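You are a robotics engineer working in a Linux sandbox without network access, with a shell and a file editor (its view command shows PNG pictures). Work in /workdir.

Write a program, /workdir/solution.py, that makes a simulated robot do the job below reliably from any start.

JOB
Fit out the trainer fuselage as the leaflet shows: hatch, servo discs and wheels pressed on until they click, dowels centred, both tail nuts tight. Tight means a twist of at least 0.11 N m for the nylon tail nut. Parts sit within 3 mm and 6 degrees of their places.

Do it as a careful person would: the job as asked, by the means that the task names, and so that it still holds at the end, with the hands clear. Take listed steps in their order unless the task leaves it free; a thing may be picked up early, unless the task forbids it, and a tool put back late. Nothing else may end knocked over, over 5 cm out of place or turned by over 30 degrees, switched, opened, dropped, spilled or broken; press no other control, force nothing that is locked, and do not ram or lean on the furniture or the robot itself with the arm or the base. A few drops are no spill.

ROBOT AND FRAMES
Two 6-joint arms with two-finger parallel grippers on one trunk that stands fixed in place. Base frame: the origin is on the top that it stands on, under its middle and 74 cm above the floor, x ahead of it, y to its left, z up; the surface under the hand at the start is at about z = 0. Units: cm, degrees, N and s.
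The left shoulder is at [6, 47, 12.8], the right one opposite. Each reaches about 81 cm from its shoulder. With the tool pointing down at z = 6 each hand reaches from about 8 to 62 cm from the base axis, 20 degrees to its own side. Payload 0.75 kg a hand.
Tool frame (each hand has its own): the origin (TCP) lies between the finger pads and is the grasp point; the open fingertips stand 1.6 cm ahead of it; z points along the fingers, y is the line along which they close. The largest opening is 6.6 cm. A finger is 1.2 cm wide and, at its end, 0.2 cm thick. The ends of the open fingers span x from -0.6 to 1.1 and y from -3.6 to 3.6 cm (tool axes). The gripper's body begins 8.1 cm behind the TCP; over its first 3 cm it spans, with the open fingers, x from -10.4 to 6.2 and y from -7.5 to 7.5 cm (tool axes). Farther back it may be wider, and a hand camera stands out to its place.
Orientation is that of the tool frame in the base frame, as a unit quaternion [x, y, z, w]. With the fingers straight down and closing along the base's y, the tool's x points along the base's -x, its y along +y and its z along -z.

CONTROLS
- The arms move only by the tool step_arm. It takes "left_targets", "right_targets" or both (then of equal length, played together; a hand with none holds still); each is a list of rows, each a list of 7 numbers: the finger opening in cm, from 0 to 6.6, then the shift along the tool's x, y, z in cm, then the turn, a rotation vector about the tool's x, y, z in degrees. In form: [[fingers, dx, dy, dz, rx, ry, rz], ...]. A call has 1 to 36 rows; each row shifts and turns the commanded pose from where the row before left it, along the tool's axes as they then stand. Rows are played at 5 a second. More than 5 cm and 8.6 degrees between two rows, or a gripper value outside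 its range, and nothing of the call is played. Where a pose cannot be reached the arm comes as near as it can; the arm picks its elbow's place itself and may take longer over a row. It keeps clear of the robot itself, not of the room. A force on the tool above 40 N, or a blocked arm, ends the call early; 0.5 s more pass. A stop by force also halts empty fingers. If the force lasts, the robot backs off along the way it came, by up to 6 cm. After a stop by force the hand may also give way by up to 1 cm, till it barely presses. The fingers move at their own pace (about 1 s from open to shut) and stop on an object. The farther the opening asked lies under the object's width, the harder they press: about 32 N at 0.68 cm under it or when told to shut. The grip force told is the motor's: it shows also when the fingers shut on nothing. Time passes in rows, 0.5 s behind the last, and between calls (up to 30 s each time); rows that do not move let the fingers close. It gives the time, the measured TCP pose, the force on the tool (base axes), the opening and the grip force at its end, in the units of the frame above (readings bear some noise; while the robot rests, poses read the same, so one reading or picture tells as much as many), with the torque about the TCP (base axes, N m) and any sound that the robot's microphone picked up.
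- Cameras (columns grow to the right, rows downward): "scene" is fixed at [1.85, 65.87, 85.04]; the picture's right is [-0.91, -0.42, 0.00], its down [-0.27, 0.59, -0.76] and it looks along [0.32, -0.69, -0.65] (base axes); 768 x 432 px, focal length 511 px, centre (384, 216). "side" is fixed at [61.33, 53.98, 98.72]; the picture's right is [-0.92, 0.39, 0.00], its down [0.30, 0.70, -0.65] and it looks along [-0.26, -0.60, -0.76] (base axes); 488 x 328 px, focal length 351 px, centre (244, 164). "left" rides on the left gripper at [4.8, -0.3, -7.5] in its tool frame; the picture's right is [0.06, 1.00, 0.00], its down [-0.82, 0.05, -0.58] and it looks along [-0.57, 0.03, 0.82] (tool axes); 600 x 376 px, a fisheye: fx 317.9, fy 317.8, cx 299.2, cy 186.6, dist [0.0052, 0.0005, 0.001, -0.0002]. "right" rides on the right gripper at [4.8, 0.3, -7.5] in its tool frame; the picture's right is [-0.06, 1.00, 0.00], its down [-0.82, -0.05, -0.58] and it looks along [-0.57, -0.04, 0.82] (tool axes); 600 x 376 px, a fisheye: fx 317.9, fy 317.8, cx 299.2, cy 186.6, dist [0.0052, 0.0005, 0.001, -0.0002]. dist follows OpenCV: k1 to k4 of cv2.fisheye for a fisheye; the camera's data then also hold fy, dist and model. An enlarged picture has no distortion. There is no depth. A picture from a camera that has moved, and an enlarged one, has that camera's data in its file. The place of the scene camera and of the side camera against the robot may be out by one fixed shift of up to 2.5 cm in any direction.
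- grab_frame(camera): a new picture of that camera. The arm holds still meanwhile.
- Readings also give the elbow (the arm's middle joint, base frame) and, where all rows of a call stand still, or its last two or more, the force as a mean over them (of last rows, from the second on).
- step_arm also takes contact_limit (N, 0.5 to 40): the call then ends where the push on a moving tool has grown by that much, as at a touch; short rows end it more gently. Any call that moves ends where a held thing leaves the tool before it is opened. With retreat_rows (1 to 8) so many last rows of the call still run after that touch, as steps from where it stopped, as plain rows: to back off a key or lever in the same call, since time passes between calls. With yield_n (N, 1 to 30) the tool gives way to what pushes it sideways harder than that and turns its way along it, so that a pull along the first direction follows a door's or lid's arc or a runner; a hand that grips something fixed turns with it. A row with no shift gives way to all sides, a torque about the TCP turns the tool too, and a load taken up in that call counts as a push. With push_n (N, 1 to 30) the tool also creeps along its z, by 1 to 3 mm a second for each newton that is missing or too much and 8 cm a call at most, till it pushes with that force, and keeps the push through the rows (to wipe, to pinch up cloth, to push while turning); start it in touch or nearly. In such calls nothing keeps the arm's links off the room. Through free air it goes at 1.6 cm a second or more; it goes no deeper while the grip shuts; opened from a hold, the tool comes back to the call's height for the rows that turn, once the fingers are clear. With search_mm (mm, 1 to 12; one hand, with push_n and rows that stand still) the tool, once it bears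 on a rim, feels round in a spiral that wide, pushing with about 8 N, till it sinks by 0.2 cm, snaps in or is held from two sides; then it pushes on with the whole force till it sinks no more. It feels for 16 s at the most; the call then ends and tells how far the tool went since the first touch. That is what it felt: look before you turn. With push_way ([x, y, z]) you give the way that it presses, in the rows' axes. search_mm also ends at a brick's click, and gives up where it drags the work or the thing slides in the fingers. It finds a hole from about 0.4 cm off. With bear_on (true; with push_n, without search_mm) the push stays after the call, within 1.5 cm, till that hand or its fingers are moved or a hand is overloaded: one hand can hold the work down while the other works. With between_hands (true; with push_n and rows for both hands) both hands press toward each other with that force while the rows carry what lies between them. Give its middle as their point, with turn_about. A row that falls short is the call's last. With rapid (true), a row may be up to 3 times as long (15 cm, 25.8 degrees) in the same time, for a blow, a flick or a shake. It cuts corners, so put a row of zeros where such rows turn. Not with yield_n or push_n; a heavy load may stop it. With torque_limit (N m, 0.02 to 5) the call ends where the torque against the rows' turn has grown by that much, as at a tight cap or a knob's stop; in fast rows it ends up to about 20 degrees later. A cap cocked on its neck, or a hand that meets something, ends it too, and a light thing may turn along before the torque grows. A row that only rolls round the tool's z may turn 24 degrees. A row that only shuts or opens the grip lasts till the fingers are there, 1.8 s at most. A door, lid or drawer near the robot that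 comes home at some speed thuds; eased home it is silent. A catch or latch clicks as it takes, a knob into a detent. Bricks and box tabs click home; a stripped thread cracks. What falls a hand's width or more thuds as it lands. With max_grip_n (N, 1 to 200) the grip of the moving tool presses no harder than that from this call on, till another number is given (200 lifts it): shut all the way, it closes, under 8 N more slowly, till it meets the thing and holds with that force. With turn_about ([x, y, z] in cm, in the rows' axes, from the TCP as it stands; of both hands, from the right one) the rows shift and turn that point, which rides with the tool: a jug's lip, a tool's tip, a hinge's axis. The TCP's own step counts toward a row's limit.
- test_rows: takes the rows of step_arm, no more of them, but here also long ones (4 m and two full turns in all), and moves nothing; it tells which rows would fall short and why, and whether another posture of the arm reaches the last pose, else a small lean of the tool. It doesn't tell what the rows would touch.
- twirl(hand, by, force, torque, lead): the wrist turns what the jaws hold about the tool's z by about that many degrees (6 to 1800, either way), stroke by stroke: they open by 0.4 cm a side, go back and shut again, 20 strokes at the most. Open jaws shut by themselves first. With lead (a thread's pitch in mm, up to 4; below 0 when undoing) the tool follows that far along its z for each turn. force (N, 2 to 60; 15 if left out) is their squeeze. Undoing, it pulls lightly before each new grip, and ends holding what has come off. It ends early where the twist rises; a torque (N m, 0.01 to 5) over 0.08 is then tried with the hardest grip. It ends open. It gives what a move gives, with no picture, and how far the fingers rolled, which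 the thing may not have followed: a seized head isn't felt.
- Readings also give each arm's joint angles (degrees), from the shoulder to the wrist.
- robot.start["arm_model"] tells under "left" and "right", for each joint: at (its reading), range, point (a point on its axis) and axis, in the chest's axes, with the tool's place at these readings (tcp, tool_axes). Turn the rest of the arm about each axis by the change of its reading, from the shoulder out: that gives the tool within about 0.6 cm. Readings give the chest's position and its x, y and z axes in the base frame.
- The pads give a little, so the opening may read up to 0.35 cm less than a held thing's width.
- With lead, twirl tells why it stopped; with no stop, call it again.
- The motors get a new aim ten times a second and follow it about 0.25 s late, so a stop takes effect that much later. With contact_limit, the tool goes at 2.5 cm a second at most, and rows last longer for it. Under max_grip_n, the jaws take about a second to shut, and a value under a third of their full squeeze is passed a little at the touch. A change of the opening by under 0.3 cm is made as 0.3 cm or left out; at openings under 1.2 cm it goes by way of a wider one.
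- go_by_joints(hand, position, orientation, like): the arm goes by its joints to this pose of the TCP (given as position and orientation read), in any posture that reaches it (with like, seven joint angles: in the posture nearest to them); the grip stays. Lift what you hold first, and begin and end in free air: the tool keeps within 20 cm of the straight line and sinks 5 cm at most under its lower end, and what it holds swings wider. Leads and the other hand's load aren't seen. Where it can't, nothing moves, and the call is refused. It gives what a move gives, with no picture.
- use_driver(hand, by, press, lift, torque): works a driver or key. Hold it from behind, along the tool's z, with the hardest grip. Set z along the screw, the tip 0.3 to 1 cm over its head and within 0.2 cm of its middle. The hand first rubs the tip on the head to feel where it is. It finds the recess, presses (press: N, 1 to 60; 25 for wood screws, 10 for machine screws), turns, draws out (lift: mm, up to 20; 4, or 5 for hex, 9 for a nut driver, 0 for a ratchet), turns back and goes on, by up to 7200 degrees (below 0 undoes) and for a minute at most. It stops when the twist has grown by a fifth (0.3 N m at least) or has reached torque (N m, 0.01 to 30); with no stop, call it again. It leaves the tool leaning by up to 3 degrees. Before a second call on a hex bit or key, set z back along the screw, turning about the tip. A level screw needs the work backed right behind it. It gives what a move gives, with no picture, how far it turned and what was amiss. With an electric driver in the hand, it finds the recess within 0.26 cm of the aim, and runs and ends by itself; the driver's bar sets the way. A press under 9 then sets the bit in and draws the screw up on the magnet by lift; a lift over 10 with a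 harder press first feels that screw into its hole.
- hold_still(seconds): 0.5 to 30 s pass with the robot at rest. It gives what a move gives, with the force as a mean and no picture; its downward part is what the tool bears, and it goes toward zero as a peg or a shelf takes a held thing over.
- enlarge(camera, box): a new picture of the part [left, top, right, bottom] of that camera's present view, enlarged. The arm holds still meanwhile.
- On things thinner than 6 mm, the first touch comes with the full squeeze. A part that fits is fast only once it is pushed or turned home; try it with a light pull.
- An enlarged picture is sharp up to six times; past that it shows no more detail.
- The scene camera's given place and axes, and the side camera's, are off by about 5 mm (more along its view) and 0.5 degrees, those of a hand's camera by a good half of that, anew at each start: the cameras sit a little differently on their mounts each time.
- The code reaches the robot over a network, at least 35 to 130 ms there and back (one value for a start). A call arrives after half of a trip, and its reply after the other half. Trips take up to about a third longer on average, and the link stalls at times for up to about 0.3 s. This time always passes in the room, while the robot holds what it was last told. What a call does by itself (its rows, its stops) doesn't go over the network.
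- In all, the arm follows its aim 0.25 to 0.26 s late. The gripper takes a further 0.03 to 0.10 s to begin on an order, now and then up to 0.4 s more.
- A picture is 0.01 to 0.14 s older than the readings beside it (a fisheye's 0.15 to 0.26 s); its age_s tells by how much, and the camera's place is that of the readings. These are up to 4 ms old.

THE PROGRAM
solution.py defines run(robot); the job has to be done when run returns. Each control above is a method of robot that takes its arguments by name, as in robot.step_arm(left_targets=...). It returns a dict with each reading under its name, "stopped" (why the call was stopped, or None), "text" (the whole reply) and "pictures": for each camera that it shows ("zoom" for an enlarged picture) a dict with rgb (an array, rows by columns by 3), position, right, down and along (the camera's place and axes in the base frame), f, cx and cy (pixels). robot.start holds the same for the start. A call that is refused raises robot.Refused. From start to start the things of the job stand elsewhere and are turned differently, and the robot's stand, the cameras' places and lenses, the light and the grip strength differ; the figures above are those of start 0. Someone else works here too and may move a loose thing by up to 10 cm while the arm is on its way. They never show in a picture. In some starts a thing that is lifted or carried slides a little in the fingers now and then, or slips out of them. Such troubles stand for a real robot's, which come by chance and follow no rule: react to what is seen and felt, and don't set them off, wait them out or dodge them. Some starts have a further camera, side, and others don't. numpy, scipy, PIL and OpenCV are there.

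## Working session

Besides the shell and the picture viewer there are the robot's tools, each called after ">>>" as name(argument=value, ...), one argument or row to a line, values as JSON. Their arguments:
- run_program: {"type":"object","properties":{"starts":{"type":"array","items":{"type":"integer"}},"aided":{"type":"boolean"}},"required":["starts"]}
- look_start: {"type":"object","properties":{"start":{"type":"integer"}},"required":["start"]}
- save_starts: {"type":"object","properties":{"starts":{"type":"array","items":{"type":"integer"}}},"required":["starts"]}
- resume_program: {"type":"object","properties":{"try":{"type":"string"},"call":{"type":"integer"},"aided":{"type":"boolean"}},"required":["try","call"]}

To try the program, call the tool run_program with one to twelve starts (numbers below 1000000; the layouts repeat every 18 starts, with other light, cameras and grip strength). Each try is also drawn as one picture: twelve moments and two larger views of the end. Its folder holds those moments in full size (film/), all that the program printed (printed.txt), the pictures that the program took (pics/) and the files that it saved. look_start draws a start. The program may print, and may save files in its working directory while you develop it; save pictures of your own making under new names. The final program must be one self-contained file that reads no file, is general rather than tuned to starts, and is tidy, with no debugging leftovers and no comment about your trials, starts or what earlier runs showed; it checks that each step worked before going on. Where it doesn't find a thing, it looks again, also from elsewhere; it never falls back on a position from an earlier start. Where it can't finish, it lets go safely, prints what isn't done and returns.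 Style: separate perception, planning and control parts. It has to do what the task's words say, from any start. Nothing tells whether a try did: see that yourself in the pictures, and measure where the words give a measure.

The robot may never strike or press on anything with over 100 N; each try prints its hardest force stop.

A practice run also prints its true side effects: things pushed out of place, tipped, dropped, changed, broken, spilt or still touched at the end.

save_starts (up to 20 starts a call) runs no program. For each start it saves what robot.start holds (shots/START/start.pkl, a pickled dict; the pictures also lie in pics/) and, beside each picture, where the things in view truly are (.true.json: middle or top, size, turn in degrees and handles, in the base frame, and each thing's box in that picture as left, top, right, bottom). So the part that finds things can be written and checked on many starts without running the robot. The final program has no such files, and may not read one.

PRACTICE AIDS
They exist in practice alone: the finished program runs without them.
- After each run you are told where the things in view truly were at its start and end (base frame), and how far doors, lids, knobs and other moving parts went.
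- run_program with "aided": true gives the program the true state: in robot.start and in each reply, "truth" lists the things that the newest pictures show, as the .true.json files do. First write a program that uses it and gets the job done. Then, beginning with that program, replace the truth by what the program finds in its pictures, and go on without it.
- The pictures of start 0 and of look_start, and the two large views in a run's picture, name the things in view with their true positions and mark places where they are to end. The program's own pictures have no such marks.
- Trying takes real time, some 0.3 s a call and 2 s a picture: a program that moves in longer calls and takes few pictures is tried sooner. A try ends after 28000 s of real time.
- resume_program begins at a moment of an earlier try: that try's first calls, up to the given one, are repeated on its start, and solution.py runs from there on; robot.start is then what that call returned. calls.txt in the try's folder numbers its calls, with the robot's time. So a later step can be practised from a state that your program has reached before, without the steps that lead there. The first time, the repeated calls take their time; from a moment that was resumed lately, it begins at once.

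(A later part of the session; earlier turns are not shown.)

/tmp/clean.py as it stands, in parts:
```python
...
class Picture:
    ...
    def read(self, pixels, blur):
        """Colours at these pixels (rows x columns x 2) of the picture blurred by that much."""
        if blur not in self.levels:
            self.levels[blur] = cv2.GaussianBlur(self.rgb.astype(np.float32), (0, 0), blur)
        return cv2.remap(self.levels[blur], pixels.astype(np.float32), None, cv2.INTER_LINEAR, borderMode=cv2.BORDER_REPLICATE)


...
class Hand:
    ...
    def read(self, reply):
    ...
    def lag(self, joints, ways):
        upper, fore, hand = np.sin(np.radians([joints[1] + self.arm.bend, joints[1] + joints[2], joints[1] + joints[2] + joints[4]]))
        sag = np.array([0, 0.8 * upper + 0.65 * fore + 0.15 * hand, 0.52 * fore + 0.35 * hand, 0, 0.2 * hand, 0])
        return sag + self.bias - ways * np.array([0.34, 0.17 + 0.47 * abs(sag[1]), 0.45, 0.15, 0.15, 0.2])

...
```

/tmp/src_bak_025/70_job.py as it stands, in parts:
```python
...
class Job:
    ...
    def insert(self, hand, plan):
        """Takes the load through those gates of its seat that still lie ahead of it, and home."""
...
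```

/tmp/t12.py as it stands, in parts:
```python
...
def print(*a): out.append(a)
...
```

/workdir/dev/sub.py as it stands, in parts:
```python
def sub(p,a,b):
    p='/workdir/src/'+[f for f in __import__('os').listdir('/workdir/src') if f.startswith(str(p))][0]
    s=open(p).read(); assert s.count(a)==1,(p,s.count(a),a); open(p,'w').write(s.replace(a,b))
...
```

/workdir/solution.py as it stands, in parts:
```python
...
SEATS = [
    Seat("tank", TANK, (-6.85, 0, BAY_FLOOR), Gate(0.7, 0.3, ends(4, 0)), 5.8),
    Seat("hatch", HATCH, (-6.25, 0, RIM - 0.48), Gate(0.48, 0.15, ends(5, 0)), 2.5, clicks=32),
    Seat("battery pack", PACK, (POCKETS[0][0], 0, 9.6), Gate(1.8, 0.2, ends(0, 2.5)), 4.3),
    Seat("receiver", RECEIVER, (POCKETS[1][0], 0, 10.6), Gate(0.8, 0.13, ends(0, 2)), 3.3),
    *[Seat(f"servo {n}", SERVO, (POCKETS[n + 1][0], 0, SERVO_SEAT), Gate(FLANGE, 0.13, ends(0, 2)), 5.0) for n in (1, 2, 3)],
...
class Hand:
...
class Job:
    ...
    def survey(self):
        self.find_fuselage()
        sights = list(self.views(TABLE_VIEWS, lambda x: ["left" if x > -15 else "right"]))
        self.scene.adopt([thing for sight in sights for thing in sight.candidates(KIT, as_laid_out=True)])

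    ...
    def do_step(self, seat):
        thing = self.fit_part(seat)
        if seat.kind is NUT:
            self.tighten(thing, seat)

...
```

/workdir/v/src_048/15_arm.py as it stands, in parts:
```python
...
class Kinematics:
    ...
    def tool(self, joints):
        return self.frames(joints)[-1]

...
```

```bash
cd /workdir && diff v/src_044 src | head -220; ls -la --time-style=full-iso runs/048_start8[4-9]/printed.txt runs/048_start9*/printed.txt runs/047*/printed.txt v/solution_048.py; nproc; cat dev/clean.py | head -40
```

```text
diff v/src_044/54_plan.py src/54_plan.py
103a104,118
>     def axle_costs(self, seat):
>         """Where it is cramped, a grip on a wheel is judged mostly by the room that the hand can find by leaning."""
>         room, entry = self.room(), lambda like, grip: [seat.before(seat.depth) @ like @ grip.tool]
>         costs = self.grip_costs(WHEEL, seat.pose, room, entry, lambda grip: grip.width, -0.6)
>         for cost, _ in costs.values():
>             cost[[grip.width < WHEEL_RADIUS for grip in GRIPS[WHEEL]]] = np.inf
>         if min(cost.min() for cost, _ in costs.values()) > 5:
>             for side, (cost, poses) in costs.items():
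>                 for n in np.nonzero(np.isfinite(cost))[0]:
>                     grip = GRIPS[WHEEL][n]
>                     tools = [seat.before(before) @ poses[n] @ grip.tool for before in (0.4, seat.depth)]
>                     tools = [self.poise(room, side, tool, inverse(grip.tool)[:3, 3], grip.width, tool, 3) for tool in tools]
>                     cost[n] = 0.3 * cost[n] + 15 * sum(max(0.4 - self.margin(room, side, tool, grip.width), 0) for tool in tools)
>         return costs
> 
106,109c121
<             entry = lambda like, grip: [seat.before(seat.depth) @ like @ grip.tool]
<             costs = self.grip_costs(WHEEL, seat.pose, self.room(), entry, lambda grip: grip.width, -0.6)
<             hub_free = [grip.width > WHEEL_RADIUS for grip in GRIPS[WHEEL]]
<             return {side: (np.where(hub_free, cost, np.inf), poses) for side, (cost, poses) in costs.items()}
---
>             return self.axle_costs(seat)
diff v/src_044/60_hand.py src/60_hand.py
73c73,74
<         self.aim, goal = joints, self.arm.tool(joints - self.lag(joints, self.ways))
---
>         self.aim, told = joints, joints - self.lag(joints, self.ways)
>         goal = self.arm.tool(told)
75c76
<                    orientation=Rotation.from_matrix(goal[:3, :3]).as_quat().tolist(), like=self.reply[self.side + "_joint angles"])
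---
>                    orientation=Rotation.from_matrix(goal[:3, :3]).as_quat().tolist(), like=np.insert(told, 2, 0).tolist())
142,143c143,144
<         from the goal. `trust` is how much of the step's error is put down to the joints' lag; with none, the joints
<         take up their places for the approach."""
---
>         from the goal. `trust` is how much of the step's error is put down to the joints' lag (less with the arm at full
>         stretch, where it is erratic); with none, the joints take up their places for the approach."""
155c156,157
<             self.bias = np.clip(self.bias + (trust or 0.7) * told * (self.joints - aim), -1.5, 1.5)
---
>             share = (trust or 0.7) * np.interp(aim[2] - self.arm.bend, (25, 35), (0.35, 1))
>             self.bias = np.clip(self.bias + share * told * (self.joints - aim), -1.5, 1.5)
diff v/src_044/65_insert.py src/65_insert.py
76a77,90
>     def astray(self):
>         return np.linalg.norm(np.cross(self.misses().mean(0), self.way))
> 
>     def approach(self):
>         """Brings the part up to the gate."""
>         for _ in range(3):
>             for before, trust in ((1.6, 0), (1.1, 1), (0.65, 0.7)):
>                 self.creep(before, trust)
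>             self.take_bearings()
>             self.creep(0.25)
>             if self.astray() < 0.8 * self.seat.gate.capture:
>                 break
>         self.creep(-0.15)
> 
82,90c96
<             for _ in range(3):
<                 for before, trust in ((1.6, 0), (1.1, 1), (0.65, 0.7)):
<                     self.creep(before, trust)
<                 self.take_bearings()
<                 self.creep(0.25)
<                 if np.linalg.norm(np.cross(self.misses().mean(0), self.way)) < 0.8 * seat.gate.capture:
<                     break
<             self.offset = globals().get("MISAIM", lambda s, a: np.eye(4))(seat, attempt) @ self.offset  # DBG
<             self.creep(-0.15)
---
>             self.approach()
150,151c156,157
<                 self.wiggle(self.tool(self.short), self.point, 5)
<                 print("stuck", now, goal, self.short)  # DBG
---
>                 self.hand.wiggle(self.tool(self.short), self.point, self.way, 5, Insertion.NUDGE)
>                 print("stuck", now, goal, self.short, self.hand.miss(self.tool(self.short), self.point))  # DBG
237c243,244
<         """The turn of the hand at some places along the axle's line, and the room that it has there."""
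---
>         """The turn of the hand at some places along the axle's line; the best place to come down at; and the least room
>         that the hand has from there on."""
243c250,253
<         return leans, margins
---
>         footing = lambda before: self.room.gap(moved_balls(self.seat.before(before) @ self.seat.pose, SKINS[WHEEL]), 0.1)
>         clear = max((2.5, 3.8, 5.2), key=lambda before: margins[before] + footing(before) - 0.02 * abs(before - 3.6))
>         print("draft", clear, np.array(list(margins.values())))  # DBG
>         return leans, clear, min(margin for before, margin in margins.items() if before <= clear)
246,248c256,258
<         """Drafts courses till one is clear of everything, and finds the best place on it to come down at."""
<         drafts, tightest, self.course_hold = [], lambda draft: min(draft[1].values()), self.hand.hold
<         while len(drafts) < 6 and not any(tightest(draft) > 0.03 for draft in drafts):
---
>         """Drafts courses till one has room enough, asking less and less."""
>         drafts, self.course_hold = [], self.hand.hold
>         while len(drafts) < 6 and not any(room > 0.34 - 0.06 * len(drafts) for _, _, room in drafts):
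250,253c260,261
<         self.leans, margins = max(drafts, key=tightest)
<         footing = lambda before: self.room.gap(moved_balls(self.seat.before(before) @ self.seat.pose, SKINS[WHEEL]), 0.1)
<         self.clear = max((2.5, 3.8, 5.2), key=lambda before: margins[before] + footing(before) - 0.02 * abs(before - 3.6))
<         print("course", self.clear, np.array(list(margins.values())))  # DBG
---
>         self.leans, self.clear, _ = max(drafts, key=lambda draft: draft[2])
>         print("course", self.clear, np.degrees(list(self.leans.values())).round().tolist())  # DBG
278a287,302
> 
>     def approach(self):
>         """A push beside the mouth of the hub would only swivel the wheel, so the approach is repeated till it ends well."""
>         for attempt in range(7):
>             super().approach()
>             print("approach", attempt, self.misses().mean(0))  # DBG
>             if self.astray() < 0.2 + 0.025 * attempt:
>                 return
> 
>     def advance(self, end):
>         """A wheel that sticks may have given way in the fingers, which a picture shows."""
>         for _ in range(3):
>             super().advance(end)
>             if self.short < 0.6:
>                 return
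>             self.take_bearings()
-rw-r--r-- 1 agent agent     34 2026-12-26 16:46:52.149425773 +0000 runs/047_start22/printed.txt
-rw-r--r-- 1 agent agent     34 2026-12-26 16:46:25.033426991 +0000 runs/047_start36/printed.txt
-rw-r--r-- 1 agent agent     34 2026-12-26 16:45:54.661428355 +0000 runs/047_start54/printed.txt
-rw-r--r-- 1 agent agent     34 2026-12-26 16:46:39.889426323 +0000 runs/047_start58/printed.txt
-rw-r--r-- 1 agent agent     34 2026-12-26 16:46:35.081426539 +0000 runs/047_start72/printed.txt
-rw-r--r-- 1 agent agent     99 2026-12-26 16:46:57.517425532 +0000 runs/047_start76/printed.txt
-rw-r--r-- 1 agent agent    399 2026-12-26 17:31:06.897306551 +0000 runs/048_start84/printed.txt
-rw-r--r-- 1 agent agent    277 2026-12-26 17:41:24.845278800 +0000 runs/048_start85/printed.txt
-rw-r--r-- 1 agent agent    479 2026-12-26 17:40:25.129281481 +0000 runs/048_start86/printed.txt
-rw-r--r-- 1 agent agent    711 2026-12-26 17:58:34.277232569 +0000 runs/048_start87/printed.txt
-rw-r--r-- 1 agent agent    276 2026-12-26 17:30:52.337307205 +0000 runs/048_start88/printed.txt
-rw-r--r-- 1 agent agent    321 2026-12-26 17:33:56.041298955 +0000 runs/048_start89/printed.txt
-rw-r--r-- 1 agent agent    137 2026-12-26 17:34:39.381297009 +0000 runs/048_start90/printed.txt
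-rw-r--r-- 1 agent agent    937 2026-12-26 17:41:04.253279724 +0000 runs/048_start91/printed.txt
-rw-r--r-- 1 agent agent    307 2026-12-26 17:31:04.757306647 +0000 runs/048_start92/printed.txt
-rw-r--r-- 1 agent agent    418 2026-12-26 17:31:35.073305286 +0000 runs/048_start93/printed.txt
-rw-r--r-- 1 agent agent    279 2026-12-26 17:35:12.561295519 +0000 runs/048_start94/printed.txt
-rw-r--r-- 1 agent agent    299 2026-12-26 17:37:49.717288461 +0000 runs/048_start95/printed.txt
-rw-r--r-- 1 agent agent 136185 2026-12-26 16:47:33.626465639 +0000 v/solution_048.py
2
import glob,ast,re,sys,py_compile,collections
text=''.join(l for f in sorted(glob.glob('/workdir/src/*.py')) for l in open(f) if not l.rstrip().endswith('# DBG'))
text=re.sub(r'\n\n+(# =====)',r'\n\n\n\1',text).replace('Rotation\n\n\n# ====','Rotation\n\n# ====')
out=sys.argv[1]; open(out,'w').write(text); py_compile.compile(out,doraise=True)
tree=ast.parse(text); uses=collections.Counter()
for n in ast.walk(tree):
    if isinstance(n,ast.Name) and isinstance(n.ctx,ast.Load): uses[n.id]+=1
    if isinstance(n,ast.Attribute) and isinstance(n.ctx,ast.Load): uses[n.attr]+=1
for n in ast.walk(tree):
    if isinstance(n,(ast.FunctionDef,ast.ClassDef)) and not uses[n.name] and not n.name.startswith('__'): print('unused def',n.name)
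    if isinstance(n,ast.Attribute) and isinstance(n.ctx,ast.Store) and not uses[n.attr]: print('unused attr',n.attr)
    if isinstance(n,ast.FunctionDef):
        loads={m.id for m in ast.walk(n) if isinstance(m,ast.Name) and isinstance(m.ctx,ast.Load)}
        stores={m.id for m in ast.walk(n) if isinstance(m,ast.Name) and isinstance(m.ctx,ast.Store)}|{a.arg for a in n.args.args}|{m.name for m in ast.walk(n) if isinstance(m,ast.ExceptHandler) and m.name}
        if stores-loads-{'_','self','cls'}: print('unused local',n.name,stores-loads-{'_','self'})
for n in tree.body:
    if isinstance(n,ast.Assign):
        for m in ast.walk(n):
            if isinstance(m,ast.Name) and isinstance(m.ctx,ast.Store) and not uses[m.id]: print('unused global',m.id)
    if isinstance(n,(ast.Import,ast.ImportFrom)):
        for a in n.names:
            if not uses[a.asname or a.name]: print('unused import',a.name)
print(len(text.splitlines()),'lines, longest',max(map(len,text.splitlines())),'while:',re.findall(r'while .*',text),'prints:',len(re.findall(r'print\(',text)))
```

```bash
cd /workdir && python - <<'E'
exec(open('/workdir/dev/sub.py').read())
sub(60, '''        self.aim, told = joints, joints - self.lag(joints, self.ways)
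        goal = self.arm.tool(told)
''', '''        self.aim, goal = joints, self.arm.tool(joints - self.lag(joints, self.ways))
''')
sub(60, 'like=np.insert(told, 2, 0).tolist())', 'like=self.reply[self.side + "_joint angles"])')
E
python dev/clean.py /workdir/solution.py; cp solution.py v/solution_049.py; diff solution.py v/solution_048.py; sed -n 1,75p src/15_arm.py; awk '{$1="";$2="";$3=""; print}' runs/048_start87/calls.txt | cut -c1-110 | sort | uniq -c | sort -rn | head -20; wc -l runs/048_start87/calls.txt runs/048_start88/calls.txt
```

```text
unused def run
2535 lines, longest 142 while: ['while np.prod(2 * np.floor(2.8 * sizes / step) + 1) > 6000:', 'while stops[-1] < marks[-1]:', 'while nudging the tool round and round, so that friction does not keep it from giving way."""', 'while it pushes along `way`."""', 'while len(drafts) < 6 and not any(room > 0.34 - 0.06 * len(drafts) for _, _, room in drafts):'] prints: 6
1767c1767,1768
<         self.aim, goal = joints, self.arm.tool(joints - self.lag(joints, self.ways))
---
>         self.aim, told = joints, joints - self.lag(joints, self.ways)
>         goal = self.arm.tool(told)
1769c1770
<                    orientation=Rotation.from_matrix(goal[:3, :3]).as_quat().tolist(), like=self.reply[self.side + "_joint angles"])
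---
>                    orientation=Rotation.from_matrix(goal[:3, :3]).as_quat().tolist(), like=np.insert(told, 2, 0).tolist())


# ======================================================================================================
# KINEMATICS
# ======================================================================================================
class Kinematics:
    """Waist, shoulder, elbow and a roll-pitch-roll wrist, with the lengths and limits of the robot's arm model."""

    def __init__(self, start, side):
        model, joints = start["arm_model"][side], [0, 1, 3, 4, 5, 6]
        points = np.array(model["point"])
        upper = points[3] - points[1]
        self.shoulder = points[1] + [0, 0, start["chest position"][2]]
        self.lengths = np.linalg.norm([upper, points[5] - points[3], model["tcp"] - points[5]], axis=1)
        self.bend = np.degrees(np.arctan2(np.cross(UP, upper) @ model["axis"][1], upper[2])) - model["at"][1]
        self.limits = np.array(model["range"])[joints]

    def frames(self, joints):
        """The frames of the six joints, then the tool's."""
        upper = self.lengths[0] * np.array([np.sin(np.radians(self.bend)), 0, np.cos(np.radians(self.bend))])
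        links = [self.shoulder, 0 * UP, upper, self.lengths[1] * UP, 0 * UP, 0 * UP]
        frames = [np.eye(4)]
        for link, axis, angle in zip(links, "zyyzyz", joints):
            frames.append(frames[-1] @ pose(link) @ spin(axis, angle))
        return frames[1:] + [frames[-1] @ shift(z=self.lengths[2])]

    def tool(self, joints):
        return self.frames(joints)[-1]

    def twists(self, joints):
        """The motion of the tool, as a twist in the base frame, for one degree of each joint (columns)."""
        axes = [(frame[:3, 3], frame[:3, "xyz".index(axis)]) for frame, axis in zip(self.frames(joints), "zyyzyz")]
        return np.radians([np.r_[np.cross(point, axis), axis] for point, axis in axes]).T

    def solve(self, tools):
        """Joint angles for tool poses, with the elbow up and the wrist bent down; NaN where they are clearly too far."""
        upper, fore, hand = self.lengths
        x, y, z = np.moveaxis(tools[..., :3, 3] - hand * tools[..., :3, 2] - self.shoulder, -1, 0)
        waist, distance = np.arctan2(y, x), np.sqrt(x * x + y * y + z * z)
        cosine = (distance ** 2 - upper ** 2 - fore ** 2) / (2 * upper * fore)
        fold = np.where(np.abs(cosine) < 1.03, np.arccos(cosine.clip(-1, 1)), np.nan)
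        raised = np.arctan2(np.hypot(x, y), z) - np.arctan2(fore * np.sin(fold), upper + fore * np.cos(fold))
        c, s, cp, sp = np.cos(waist), np.sin(waist), np.cos(raised + fold), np.sin(raised + fold)
        forearm = np.moveaxis(np.array([[c * cp, s * cp, -sp], [-s, c, 0 * c], [c * sp, s * sp, cp]]), (0, 1), (-2, -1))
        w = forearm @ tools[..., :3, :3]
        wrist = np.arctan2(w[..., 1, 2], w[..., 0, 2]), np.arccos(w[..., 2, 2].clip(-1, 1)), np.arctan2(w[..., 2, 1], -w[..., 2, 0])
        return np.degrees(np.stack([waist, raised, fold, *wrist], axis=-1)) + [0, -self.bend, self.bend, 0, 0, 0]

    @staticmethod
    def sweep(first, second):
        """Roughly how many centimetres the hand travels between two sets of joint angles."""
        return np.linalg.norm((second - first) * [0.85, 0.85, 0.7, 0.35, 0.35, 0.2])

    def slack(self, joints):
        """Degrees left to the nearest joint limit, stretched elbow or straight wrist; below zero out of reach."""
        low = np.maximum(self.limits[:, 0], [-110, -180, self.bend + 12, -110, 14, -180])
        high = np.minimum(self.limits[:, 1], [110, 180, 165, 110, 180, 180])
        return np.nan_to_num(np.minimum(joints - low, high - joints).min(-1), nan=-90)
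    697    go_by_joints
    557    step_arm
    307    enlarge
 1561 runs/048_start87/calls.txt
  816 runs/048_start88/calls.txt
 2377 total
```

```bash
cd /workdir && head -3 runs/048_start{86,89,91,93,95}/printed.txt | cut -c1-90; grep -h "# DBG" src/*.py | grep -v "^ *print" | cut -c1-170 | head -40; tail -45 solution.py
```

```text
==> runs/048_start86/printed.txt <==
Trouble with the battery pack: it is not where it was.
Trouble with the battery pack: out of reach.
Trouble with the battery pack: the fingers missed it.

==> runs/048_start89/printed.txt <==
Trouble with the hatch: the fingers missed it.
Trouble with the fin: out of reach.
Trouble with the fin: the fingers missed it.

==> runs/048_start91/printed.txt <==
Trouble with the tank: out of reach.
Trouble with the tank: it is not where it was.
Trouble with the tank: stopped (left hand): the force on the tool passed its limit at 42 N

==> runs/048_start93/printed.txt <==
Trouble with the tank: stopped (left hand): the force on the tool passed its limit at 40 N
Trouble with the tank: it is not where it was.
Trouble with the front dowel: the fingers missed it.

==> runs/048_start95/printed.txt <==
Trouble with the tank: out of reach.
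Trouble with the tank: out of reach.
Trouble with the tank: out of reach.
            miss = hand.miss(tools[0], (0.3, 0, 1.2)) @ tools[0][:3, :3]  # DBG
            if plan.seat is seat:  # DBG

    def fit_part(self, seat):
        """Fits a part in its seat, in a limited number of moves."""
        for _ in range(12):
            plan = self.next_plan(seat)
            if plan is None and seat.kind is TAILPLANE:
                self.free_tailplane(seat)
                continue
            if plan is None:
                raise Trouble("no grip reaches both the part and its place")
            try:
                placed_well = self.carry_out(plan)
            except Trouble as trouble:
                report(seat, trouble)
                placed_well = self.recover(plan)
            if placed_well and plan.seat is seat:
                plan.thing.pose = plan.seated
                self.scene.loose.remove(plan.thing)
                self.scene.fitted.append(plan.thing)
                return plan.thing
        raise Trouble("it would not go into its place")

    def do_step(self, seat):
        thing = self.fit_part(seat)
        if seat.kind is NUT:
            self.tighten(thing, seat)

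    def clear_hands(self):
        for hand in self.hands.values():
            self.let_go(hand)
            with contextlib.suppress(Trouble):
                self.park(hand)


def run(robot):
    job, left_to_do = Job(robot), list(SEATS)
    try:
        job.survey()
        for seat in SEATS:
            job.do_step(seat)
            left_to_do.remove(seat)
        print("Done: all parts are fitted and both tail nuts are tight.")
    except Exception as trouble:
        print(f"Stopped at the {left_to_do[0].name}: {trouble}. Not done: {', '.join(seat.name for seat in left_to_do)}.")
    job.clear_hands()
```

```bash
cd /workdir && cp v/solution_049.py solution.py && cat >> solution.py <<'E'


class Enough(BaseException):
    pass


def run(robot):
    import traceback
    count, order = [0], Hand.order
    def logged(self, control, command, **arguments):
        count[0] += 1
        if count[0] > 130:
            raise Enough
        def watched(**a):
            try:
                reply = control(**a)
            except robot.Refused as e:
                print("REFUSED", self.side, list(a), e, [f.name for f in traceback.extract_stack()[-8:]]); raise
            if "out of reach" in reply["text"]:
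                print("SHORT", self.side, list(a), reply["text"][:400], [f.name for f in traceback.extract_stack()[-8:]])
            return reply
        return order(self, watched, command, **arguments)
    Hand.order = logged
    job = Job(robot)
    try:
        job.survey()
        for seat in SEATS[:1]:
            job.do_step(seat)
            print("fitted", seat.name, count[0])
    except (Enough, Exception) as e:
        print("ended", repr(e), count[0])
E
python -m py_compile solution.py; grep -n -A6 "^SEATS" solution.py | cut -c1-120
```

```text
1345:SEATS = [
1346-    Seat("tank", TANK, (-6.85, 0, BAY_FLOOR), Gate(0.7, 0.3, ends(4, 0)), 5.8),
1347-    Seat("hatch", HATCH, (-6.25, 0, RIM - 0.48), Gate(0.48, 0.15, ends(5, 0)), 2.5, clicks=32),
1348-    Seat("battery pack", PACK, (POCKETS[0][0], 0, 9.6), Gate(1.8, 0.2, ends(0, 2.5)), 4.3),
1349-    Seat("receiver", RECEIVER, (POCKETS[1][0], 0, 10.6), Gate(0.8, 0.13, ends(0, 2)), 3.3),
1350-    *[Seat(f"servo {n}", SERVO, (POCKETS[n + 1][0], 0, SERVO_SEAT), Gate(FLANGE, 0.13, ends(0, 2)), 5.0) for n in (
1351-    *[Seat(f"servo disc {n}", DISC, (POCKETS[n + 1][0], SHAFT_Y, SERVO_SEAT + 3.8), Gate(0.4, 0.1), 2.0, clicks=29)
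```

>>> run_program(
  starts=[87,91,95],
)

```text
start 87: the program ran to its end; ended at 129 s after 61 calls; force stops 0; side effects: none; picture: runs/049_start87/film.png
truly, at the start (base frame, cm): fuel tank middle [30.1, 28.6, 1.9], turned -99.0 degrees; receiver pack middle [21.4, -13.8, 1.4], turned -76.0 degrees; radio receiver middle [32.5, -11.8, 0.9], turned -65.0 degrees; tray servo middle [22.1, -18.9, 2.1], turned -85.0 degrees; tray servo middle [19.5, -24.8, 2.1], turned -81.0 degrees; tray servo middle [35.4, -38.1, 2.1], turned -113.0 degrees; wing dowel middle [30.5, 2.4, 1.9], turned -111.0 degrees; wing dowel middle [29.4, -0.5, 1.9], turned -111.0 degrees; tailplane middle [46.6, -52.1, 2.1], turned -60.0 degrees; tail fin middle [61.0, 23.9, 5.6], turned -84.0 degrees; tank hatch middle [24.9, 14.0, 1.1], turned -83.0 degrees; servo disc middle [31.8, -20.7, 0.5], turned -103.0 degrees; servo disc middle [32.6, -27.1, 0.5], turned -97.0 degrees; servo disc middle [25.7, -32.2, 0.5], turned -86.0 degrees; nylon tail nut middle [28.6, -36.5, 0.6], turned -80.0 degrees; nylon tail nut middle [25.4, -42.0, 0.6], turned -93.0 degrees
truly, at the end (base frame, cm): fuel tank middle [43.9, 6.2, 10.1], turned -90.0 degrees; receiver pack middle [21.4, -13.8, 1.4], turned -76.0 degrees; radio receiver middle [32.5, -11.8, 0.9], turned -65.0 degrees; tray servo middle [22.1, -18.9, 2.1], turned -85.0 degrees; tray servo middle [19.5, -24.8, 2.1], turned -81.0 degrees; tray servo middle [35.4, -38.1, 2.1], turned -113.0 degrees; wing dowel middle [30.5, 2.4, 1.9], turned -111.0 degrees; wing dowel middle [29.4, -0.5, 1.9], turned -111.0 degrees; tailplane middle [46.6, -52.1, 2.1], turned -60.0 degrees; tail fin middle [61.0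, 23.9, 5.6], turned -84.0 degrees; tank hatch middle [24.9, 14.0, 1.1], turned -83.0 degrees; servo disc middle [31.8, -20.7, 0.5], turned -103.0 degrees; servo disc middle [32.6, -27.1, 0.5], turned -97.0 degrees; servo disc middle [25.7, -32.2, 0.5], turned -86.0 degrees; nylon tail nut middle [28.6, -36.5, 0.6], turned -80.0 degrees; nylon tail nut middle [25.4, -42.0, 0.6], turned -93.0 degrees
fitted tank 43

start 91: the program ran to its end; ended at 134 s after 53 calls; force stops 0; side effects: none; picture: runs/049_start91/film.png
truly, at the start (base frame, cm): fuel tank middle [25.5, 26.7, 1.9], turned -122.0 degrees; receiver pack middle [18.5, -21.0, 1.4], turned -85.0 degrees; radio receiver middle [25.7, -14.0, 0.9], turned -60.0 degrees; tray servo middle [17.4, -25.6, 2.1], turned -89.0 degrees; tray servo middle [17.3, -31.3, 2.1], turned -109.0 degrees; tray servo middle [32.3, -46.6, 2.1], turned -75.0 degrees; wing dowel middle [26.5, -3.7, 1.9], turned -77.0 degrees; wing dowel middle [27.2, -6.8, 1.9], turned -77.0 degrees; tailplane middle [24.1, -63.5, 2.1], turned -84.0 degrees; tail fin middle [57.0, 17.5, 5.6], turned -86.0 degrees; tank hatch middle [22.3, 12.1, 1.1], turned -99.0 degrees; servo disc middle [23.7, -25.6, 0.5], turned -88.0 degrees; servo disc middle [28.6, -30.9, 0.5], turned -103.0 degrees; servo disc middle [28.3, -36.8, 0.5], turned -122.0 degrees; nylon tail nut middle [20.4, -42.1, 0.6], turned -71.0 degrees; nylon tail nut middle [17.9, -53.1, 0.6], turned -68.0 degrees
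truly, at the end (base frame, cm): fuel tank middle [39.0, 1.2, 10.1], turned -90.0 degrees; receiver pack middle [18.5, -21.0, 1.4], turned -85.0 degrees; radio receiver middle [25.7, -14.0, 0.9], turned -60.0 degrees; tray servo middle [17.4, -25.6, 2.1], turned -89.0 degrees; tray servo middle [17.3, -31.3, 2.1], turned -109.0 degrees; tray servo middle [32.3, -46.6, 2.1], turned -75.0 degrees; wing dowel middle [26.5, -3.7, 1.9], turned -77.0 degrees; wing dowel middle [27.2, -6.8, 1.9], turned -77.0 degrees; tailplane middle [24.1, -63.5, 2.1], turned -84.0 degrees; tail fin middle [57.0, 17.5, 5.6], turned -86.0 degrees; tank hatch middle [22.3, 12.1, 1.1], turned -99.0 degrees; servo disc middle [23.7, -25.6, 0.5], turned -88.0 degrees; servo disc middle [28.6, -30.9, 0.5], turned -103.0 degrees; servo disc middle [28.3, -36.8, 0.5], turned -122.0 degrees; nylon tail nut middle [20.4, -42.1, 0.6], turned -71.0 degrees; nylon tail nut middle [17.9, -53.1, 0.6], turned -68.0 degrees
fitted tank 36

start 95: the program ran to its end; ended at 118 s after 53 calls; force stops 0; side effects: none; picture: runs/049_start95/film.png
truly, at the start (base frame, cm): fuel tank middle [33.4, 28.1, 1.9], turned -104.0 degrees; receiver pack middle [23.5, -14.4, 1.4], turned -74.0 degrees; radio receiver middle [32.0, -6.6, 0.9], turned -90.0 degrees; tray servo middle [26.2, -22.4, 2.1], turned -62.0 degrees; tray servo middle [25.2, -28.9, 2.1], turned -89.0 degrees; tray servo middle [34.9, -39.5, 2.1], turned -116.0 degrees; wing dowel middle [32.4, 0.5, 1.9], turned -90.0 degrees; wing dowel middle [32.5, -2.7, 1.9], turned -90.0 degrees; tailplane middle [28.6, -52.2, 2.1], turned -88.0 degrees; tail fin middle [57.8, 25.6, 5.6], turned -93.0 degrees; tank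 hatch middle [31.0, 12.9, 1.1], turned -103.0 degrees; servo disc middle [32.7, -19.7, 0.5], turned -78.0 degrees; servo disc middle [34.8, -24.4, 0.5], turned -100.0 degrees; servo disc middle [33.1, -34.3, 0.5], turned -89.0 degrees; nylon tail nut middle [18.8, -34.2, 0.6], turned -85.0 degrees; nylon tail nut middle [22.9, -37.5, 0.6], turned -80.0 degrees
truly, at the end (base frame, cm): fuel tank middle [44.0, 6.2, 10.1], turned -90.0 degrees; receiver pack middle [23.5, -14.4, 1.4], turned -74.0 degrees; radio receiver middle [32.0, -6.6, 0.9], turned -90.0 degrees; tray servo middle [26.2, -22.4, 2.1], turned -62.0 degrees; tray servo middle [25.2, -28.9, 2.1], turned -89.0 degrees; tray servo middle [34.9, -39.5, 2.1], turned -116.0 degrees; wing dowel middle [32.4, 0.5, 1.9], turned -90.0 degrees; wing dowel middle [32.5, -2.7, 1.9], turned -90.0 degrees; tailplane middle [28.6, -52.2, 2.1], turned -88.0 degrees; tail fin middle [57.8, 25.6, 5.6], turned -93.0 degrees; tank hatch middle [31.0, 12.9, 1.1], turned -103.0 degrees; servo disc middle [32.7, -19.7, 0.5], turned -78.0 degrees; servo disc middle [34.8, -24.4, 0.5], turned -100.0 degrees; servo disc middle [33.1, -34.3, 0.5], turned -89.0 degrees; nylon tail nut middle [18.8, -34.2, 0.6], turned -85.0 degrees; nylon tail nut middle [22.9, -37.5, 0.6], turned -80.0 degrees
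fitted tank 36
```

```bash
cd /workdir && cp solution.py v/exp_049.py && cp v/solution_049.py solution.py && for f in runs/049_start*/printed.txt; do echo == $f; cut -c1-700 $f; done
```

```text
== runs/049_start87/printed.txt
fitted tank 43
== runs/049_start91/printed.txt
fitted tank 36
== runs/049_start95/printed.txt
fitted tank 36
```

```bash
cd /workdir && cmp solution.py v/solution_049.py && python -m py_compile solution.py && echo "clean file in place"; grep -c "^def run" solution.py; grep -n -E "DBG|Enough|traceback|open\(|truth|pickle" solution.py; diff solution.py v/solution_048.py | wc -l; tail -12 solution.py
```

```text
clean file in place
1
1059:        """Brings the calibration near to the truth when the fuselage may be far from where it is due."""
9

def run(robot):
    job, left_to_do = Job(robot), list(SEATS)
    try:
        job.survey()
        for seat in SEATS:
            job.do_step(seat)
            left_to_do.remove(seat)
        print("Done: all parts are fitted and both tail nuts are tight.")
    except Exception as trouble:
        print(f"Stopped at the {left_to_do[0].name}: {trouble}. Not done: {', '.join(seat.name for seat in left_to_do)}.")
    job.clear_hands()
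```

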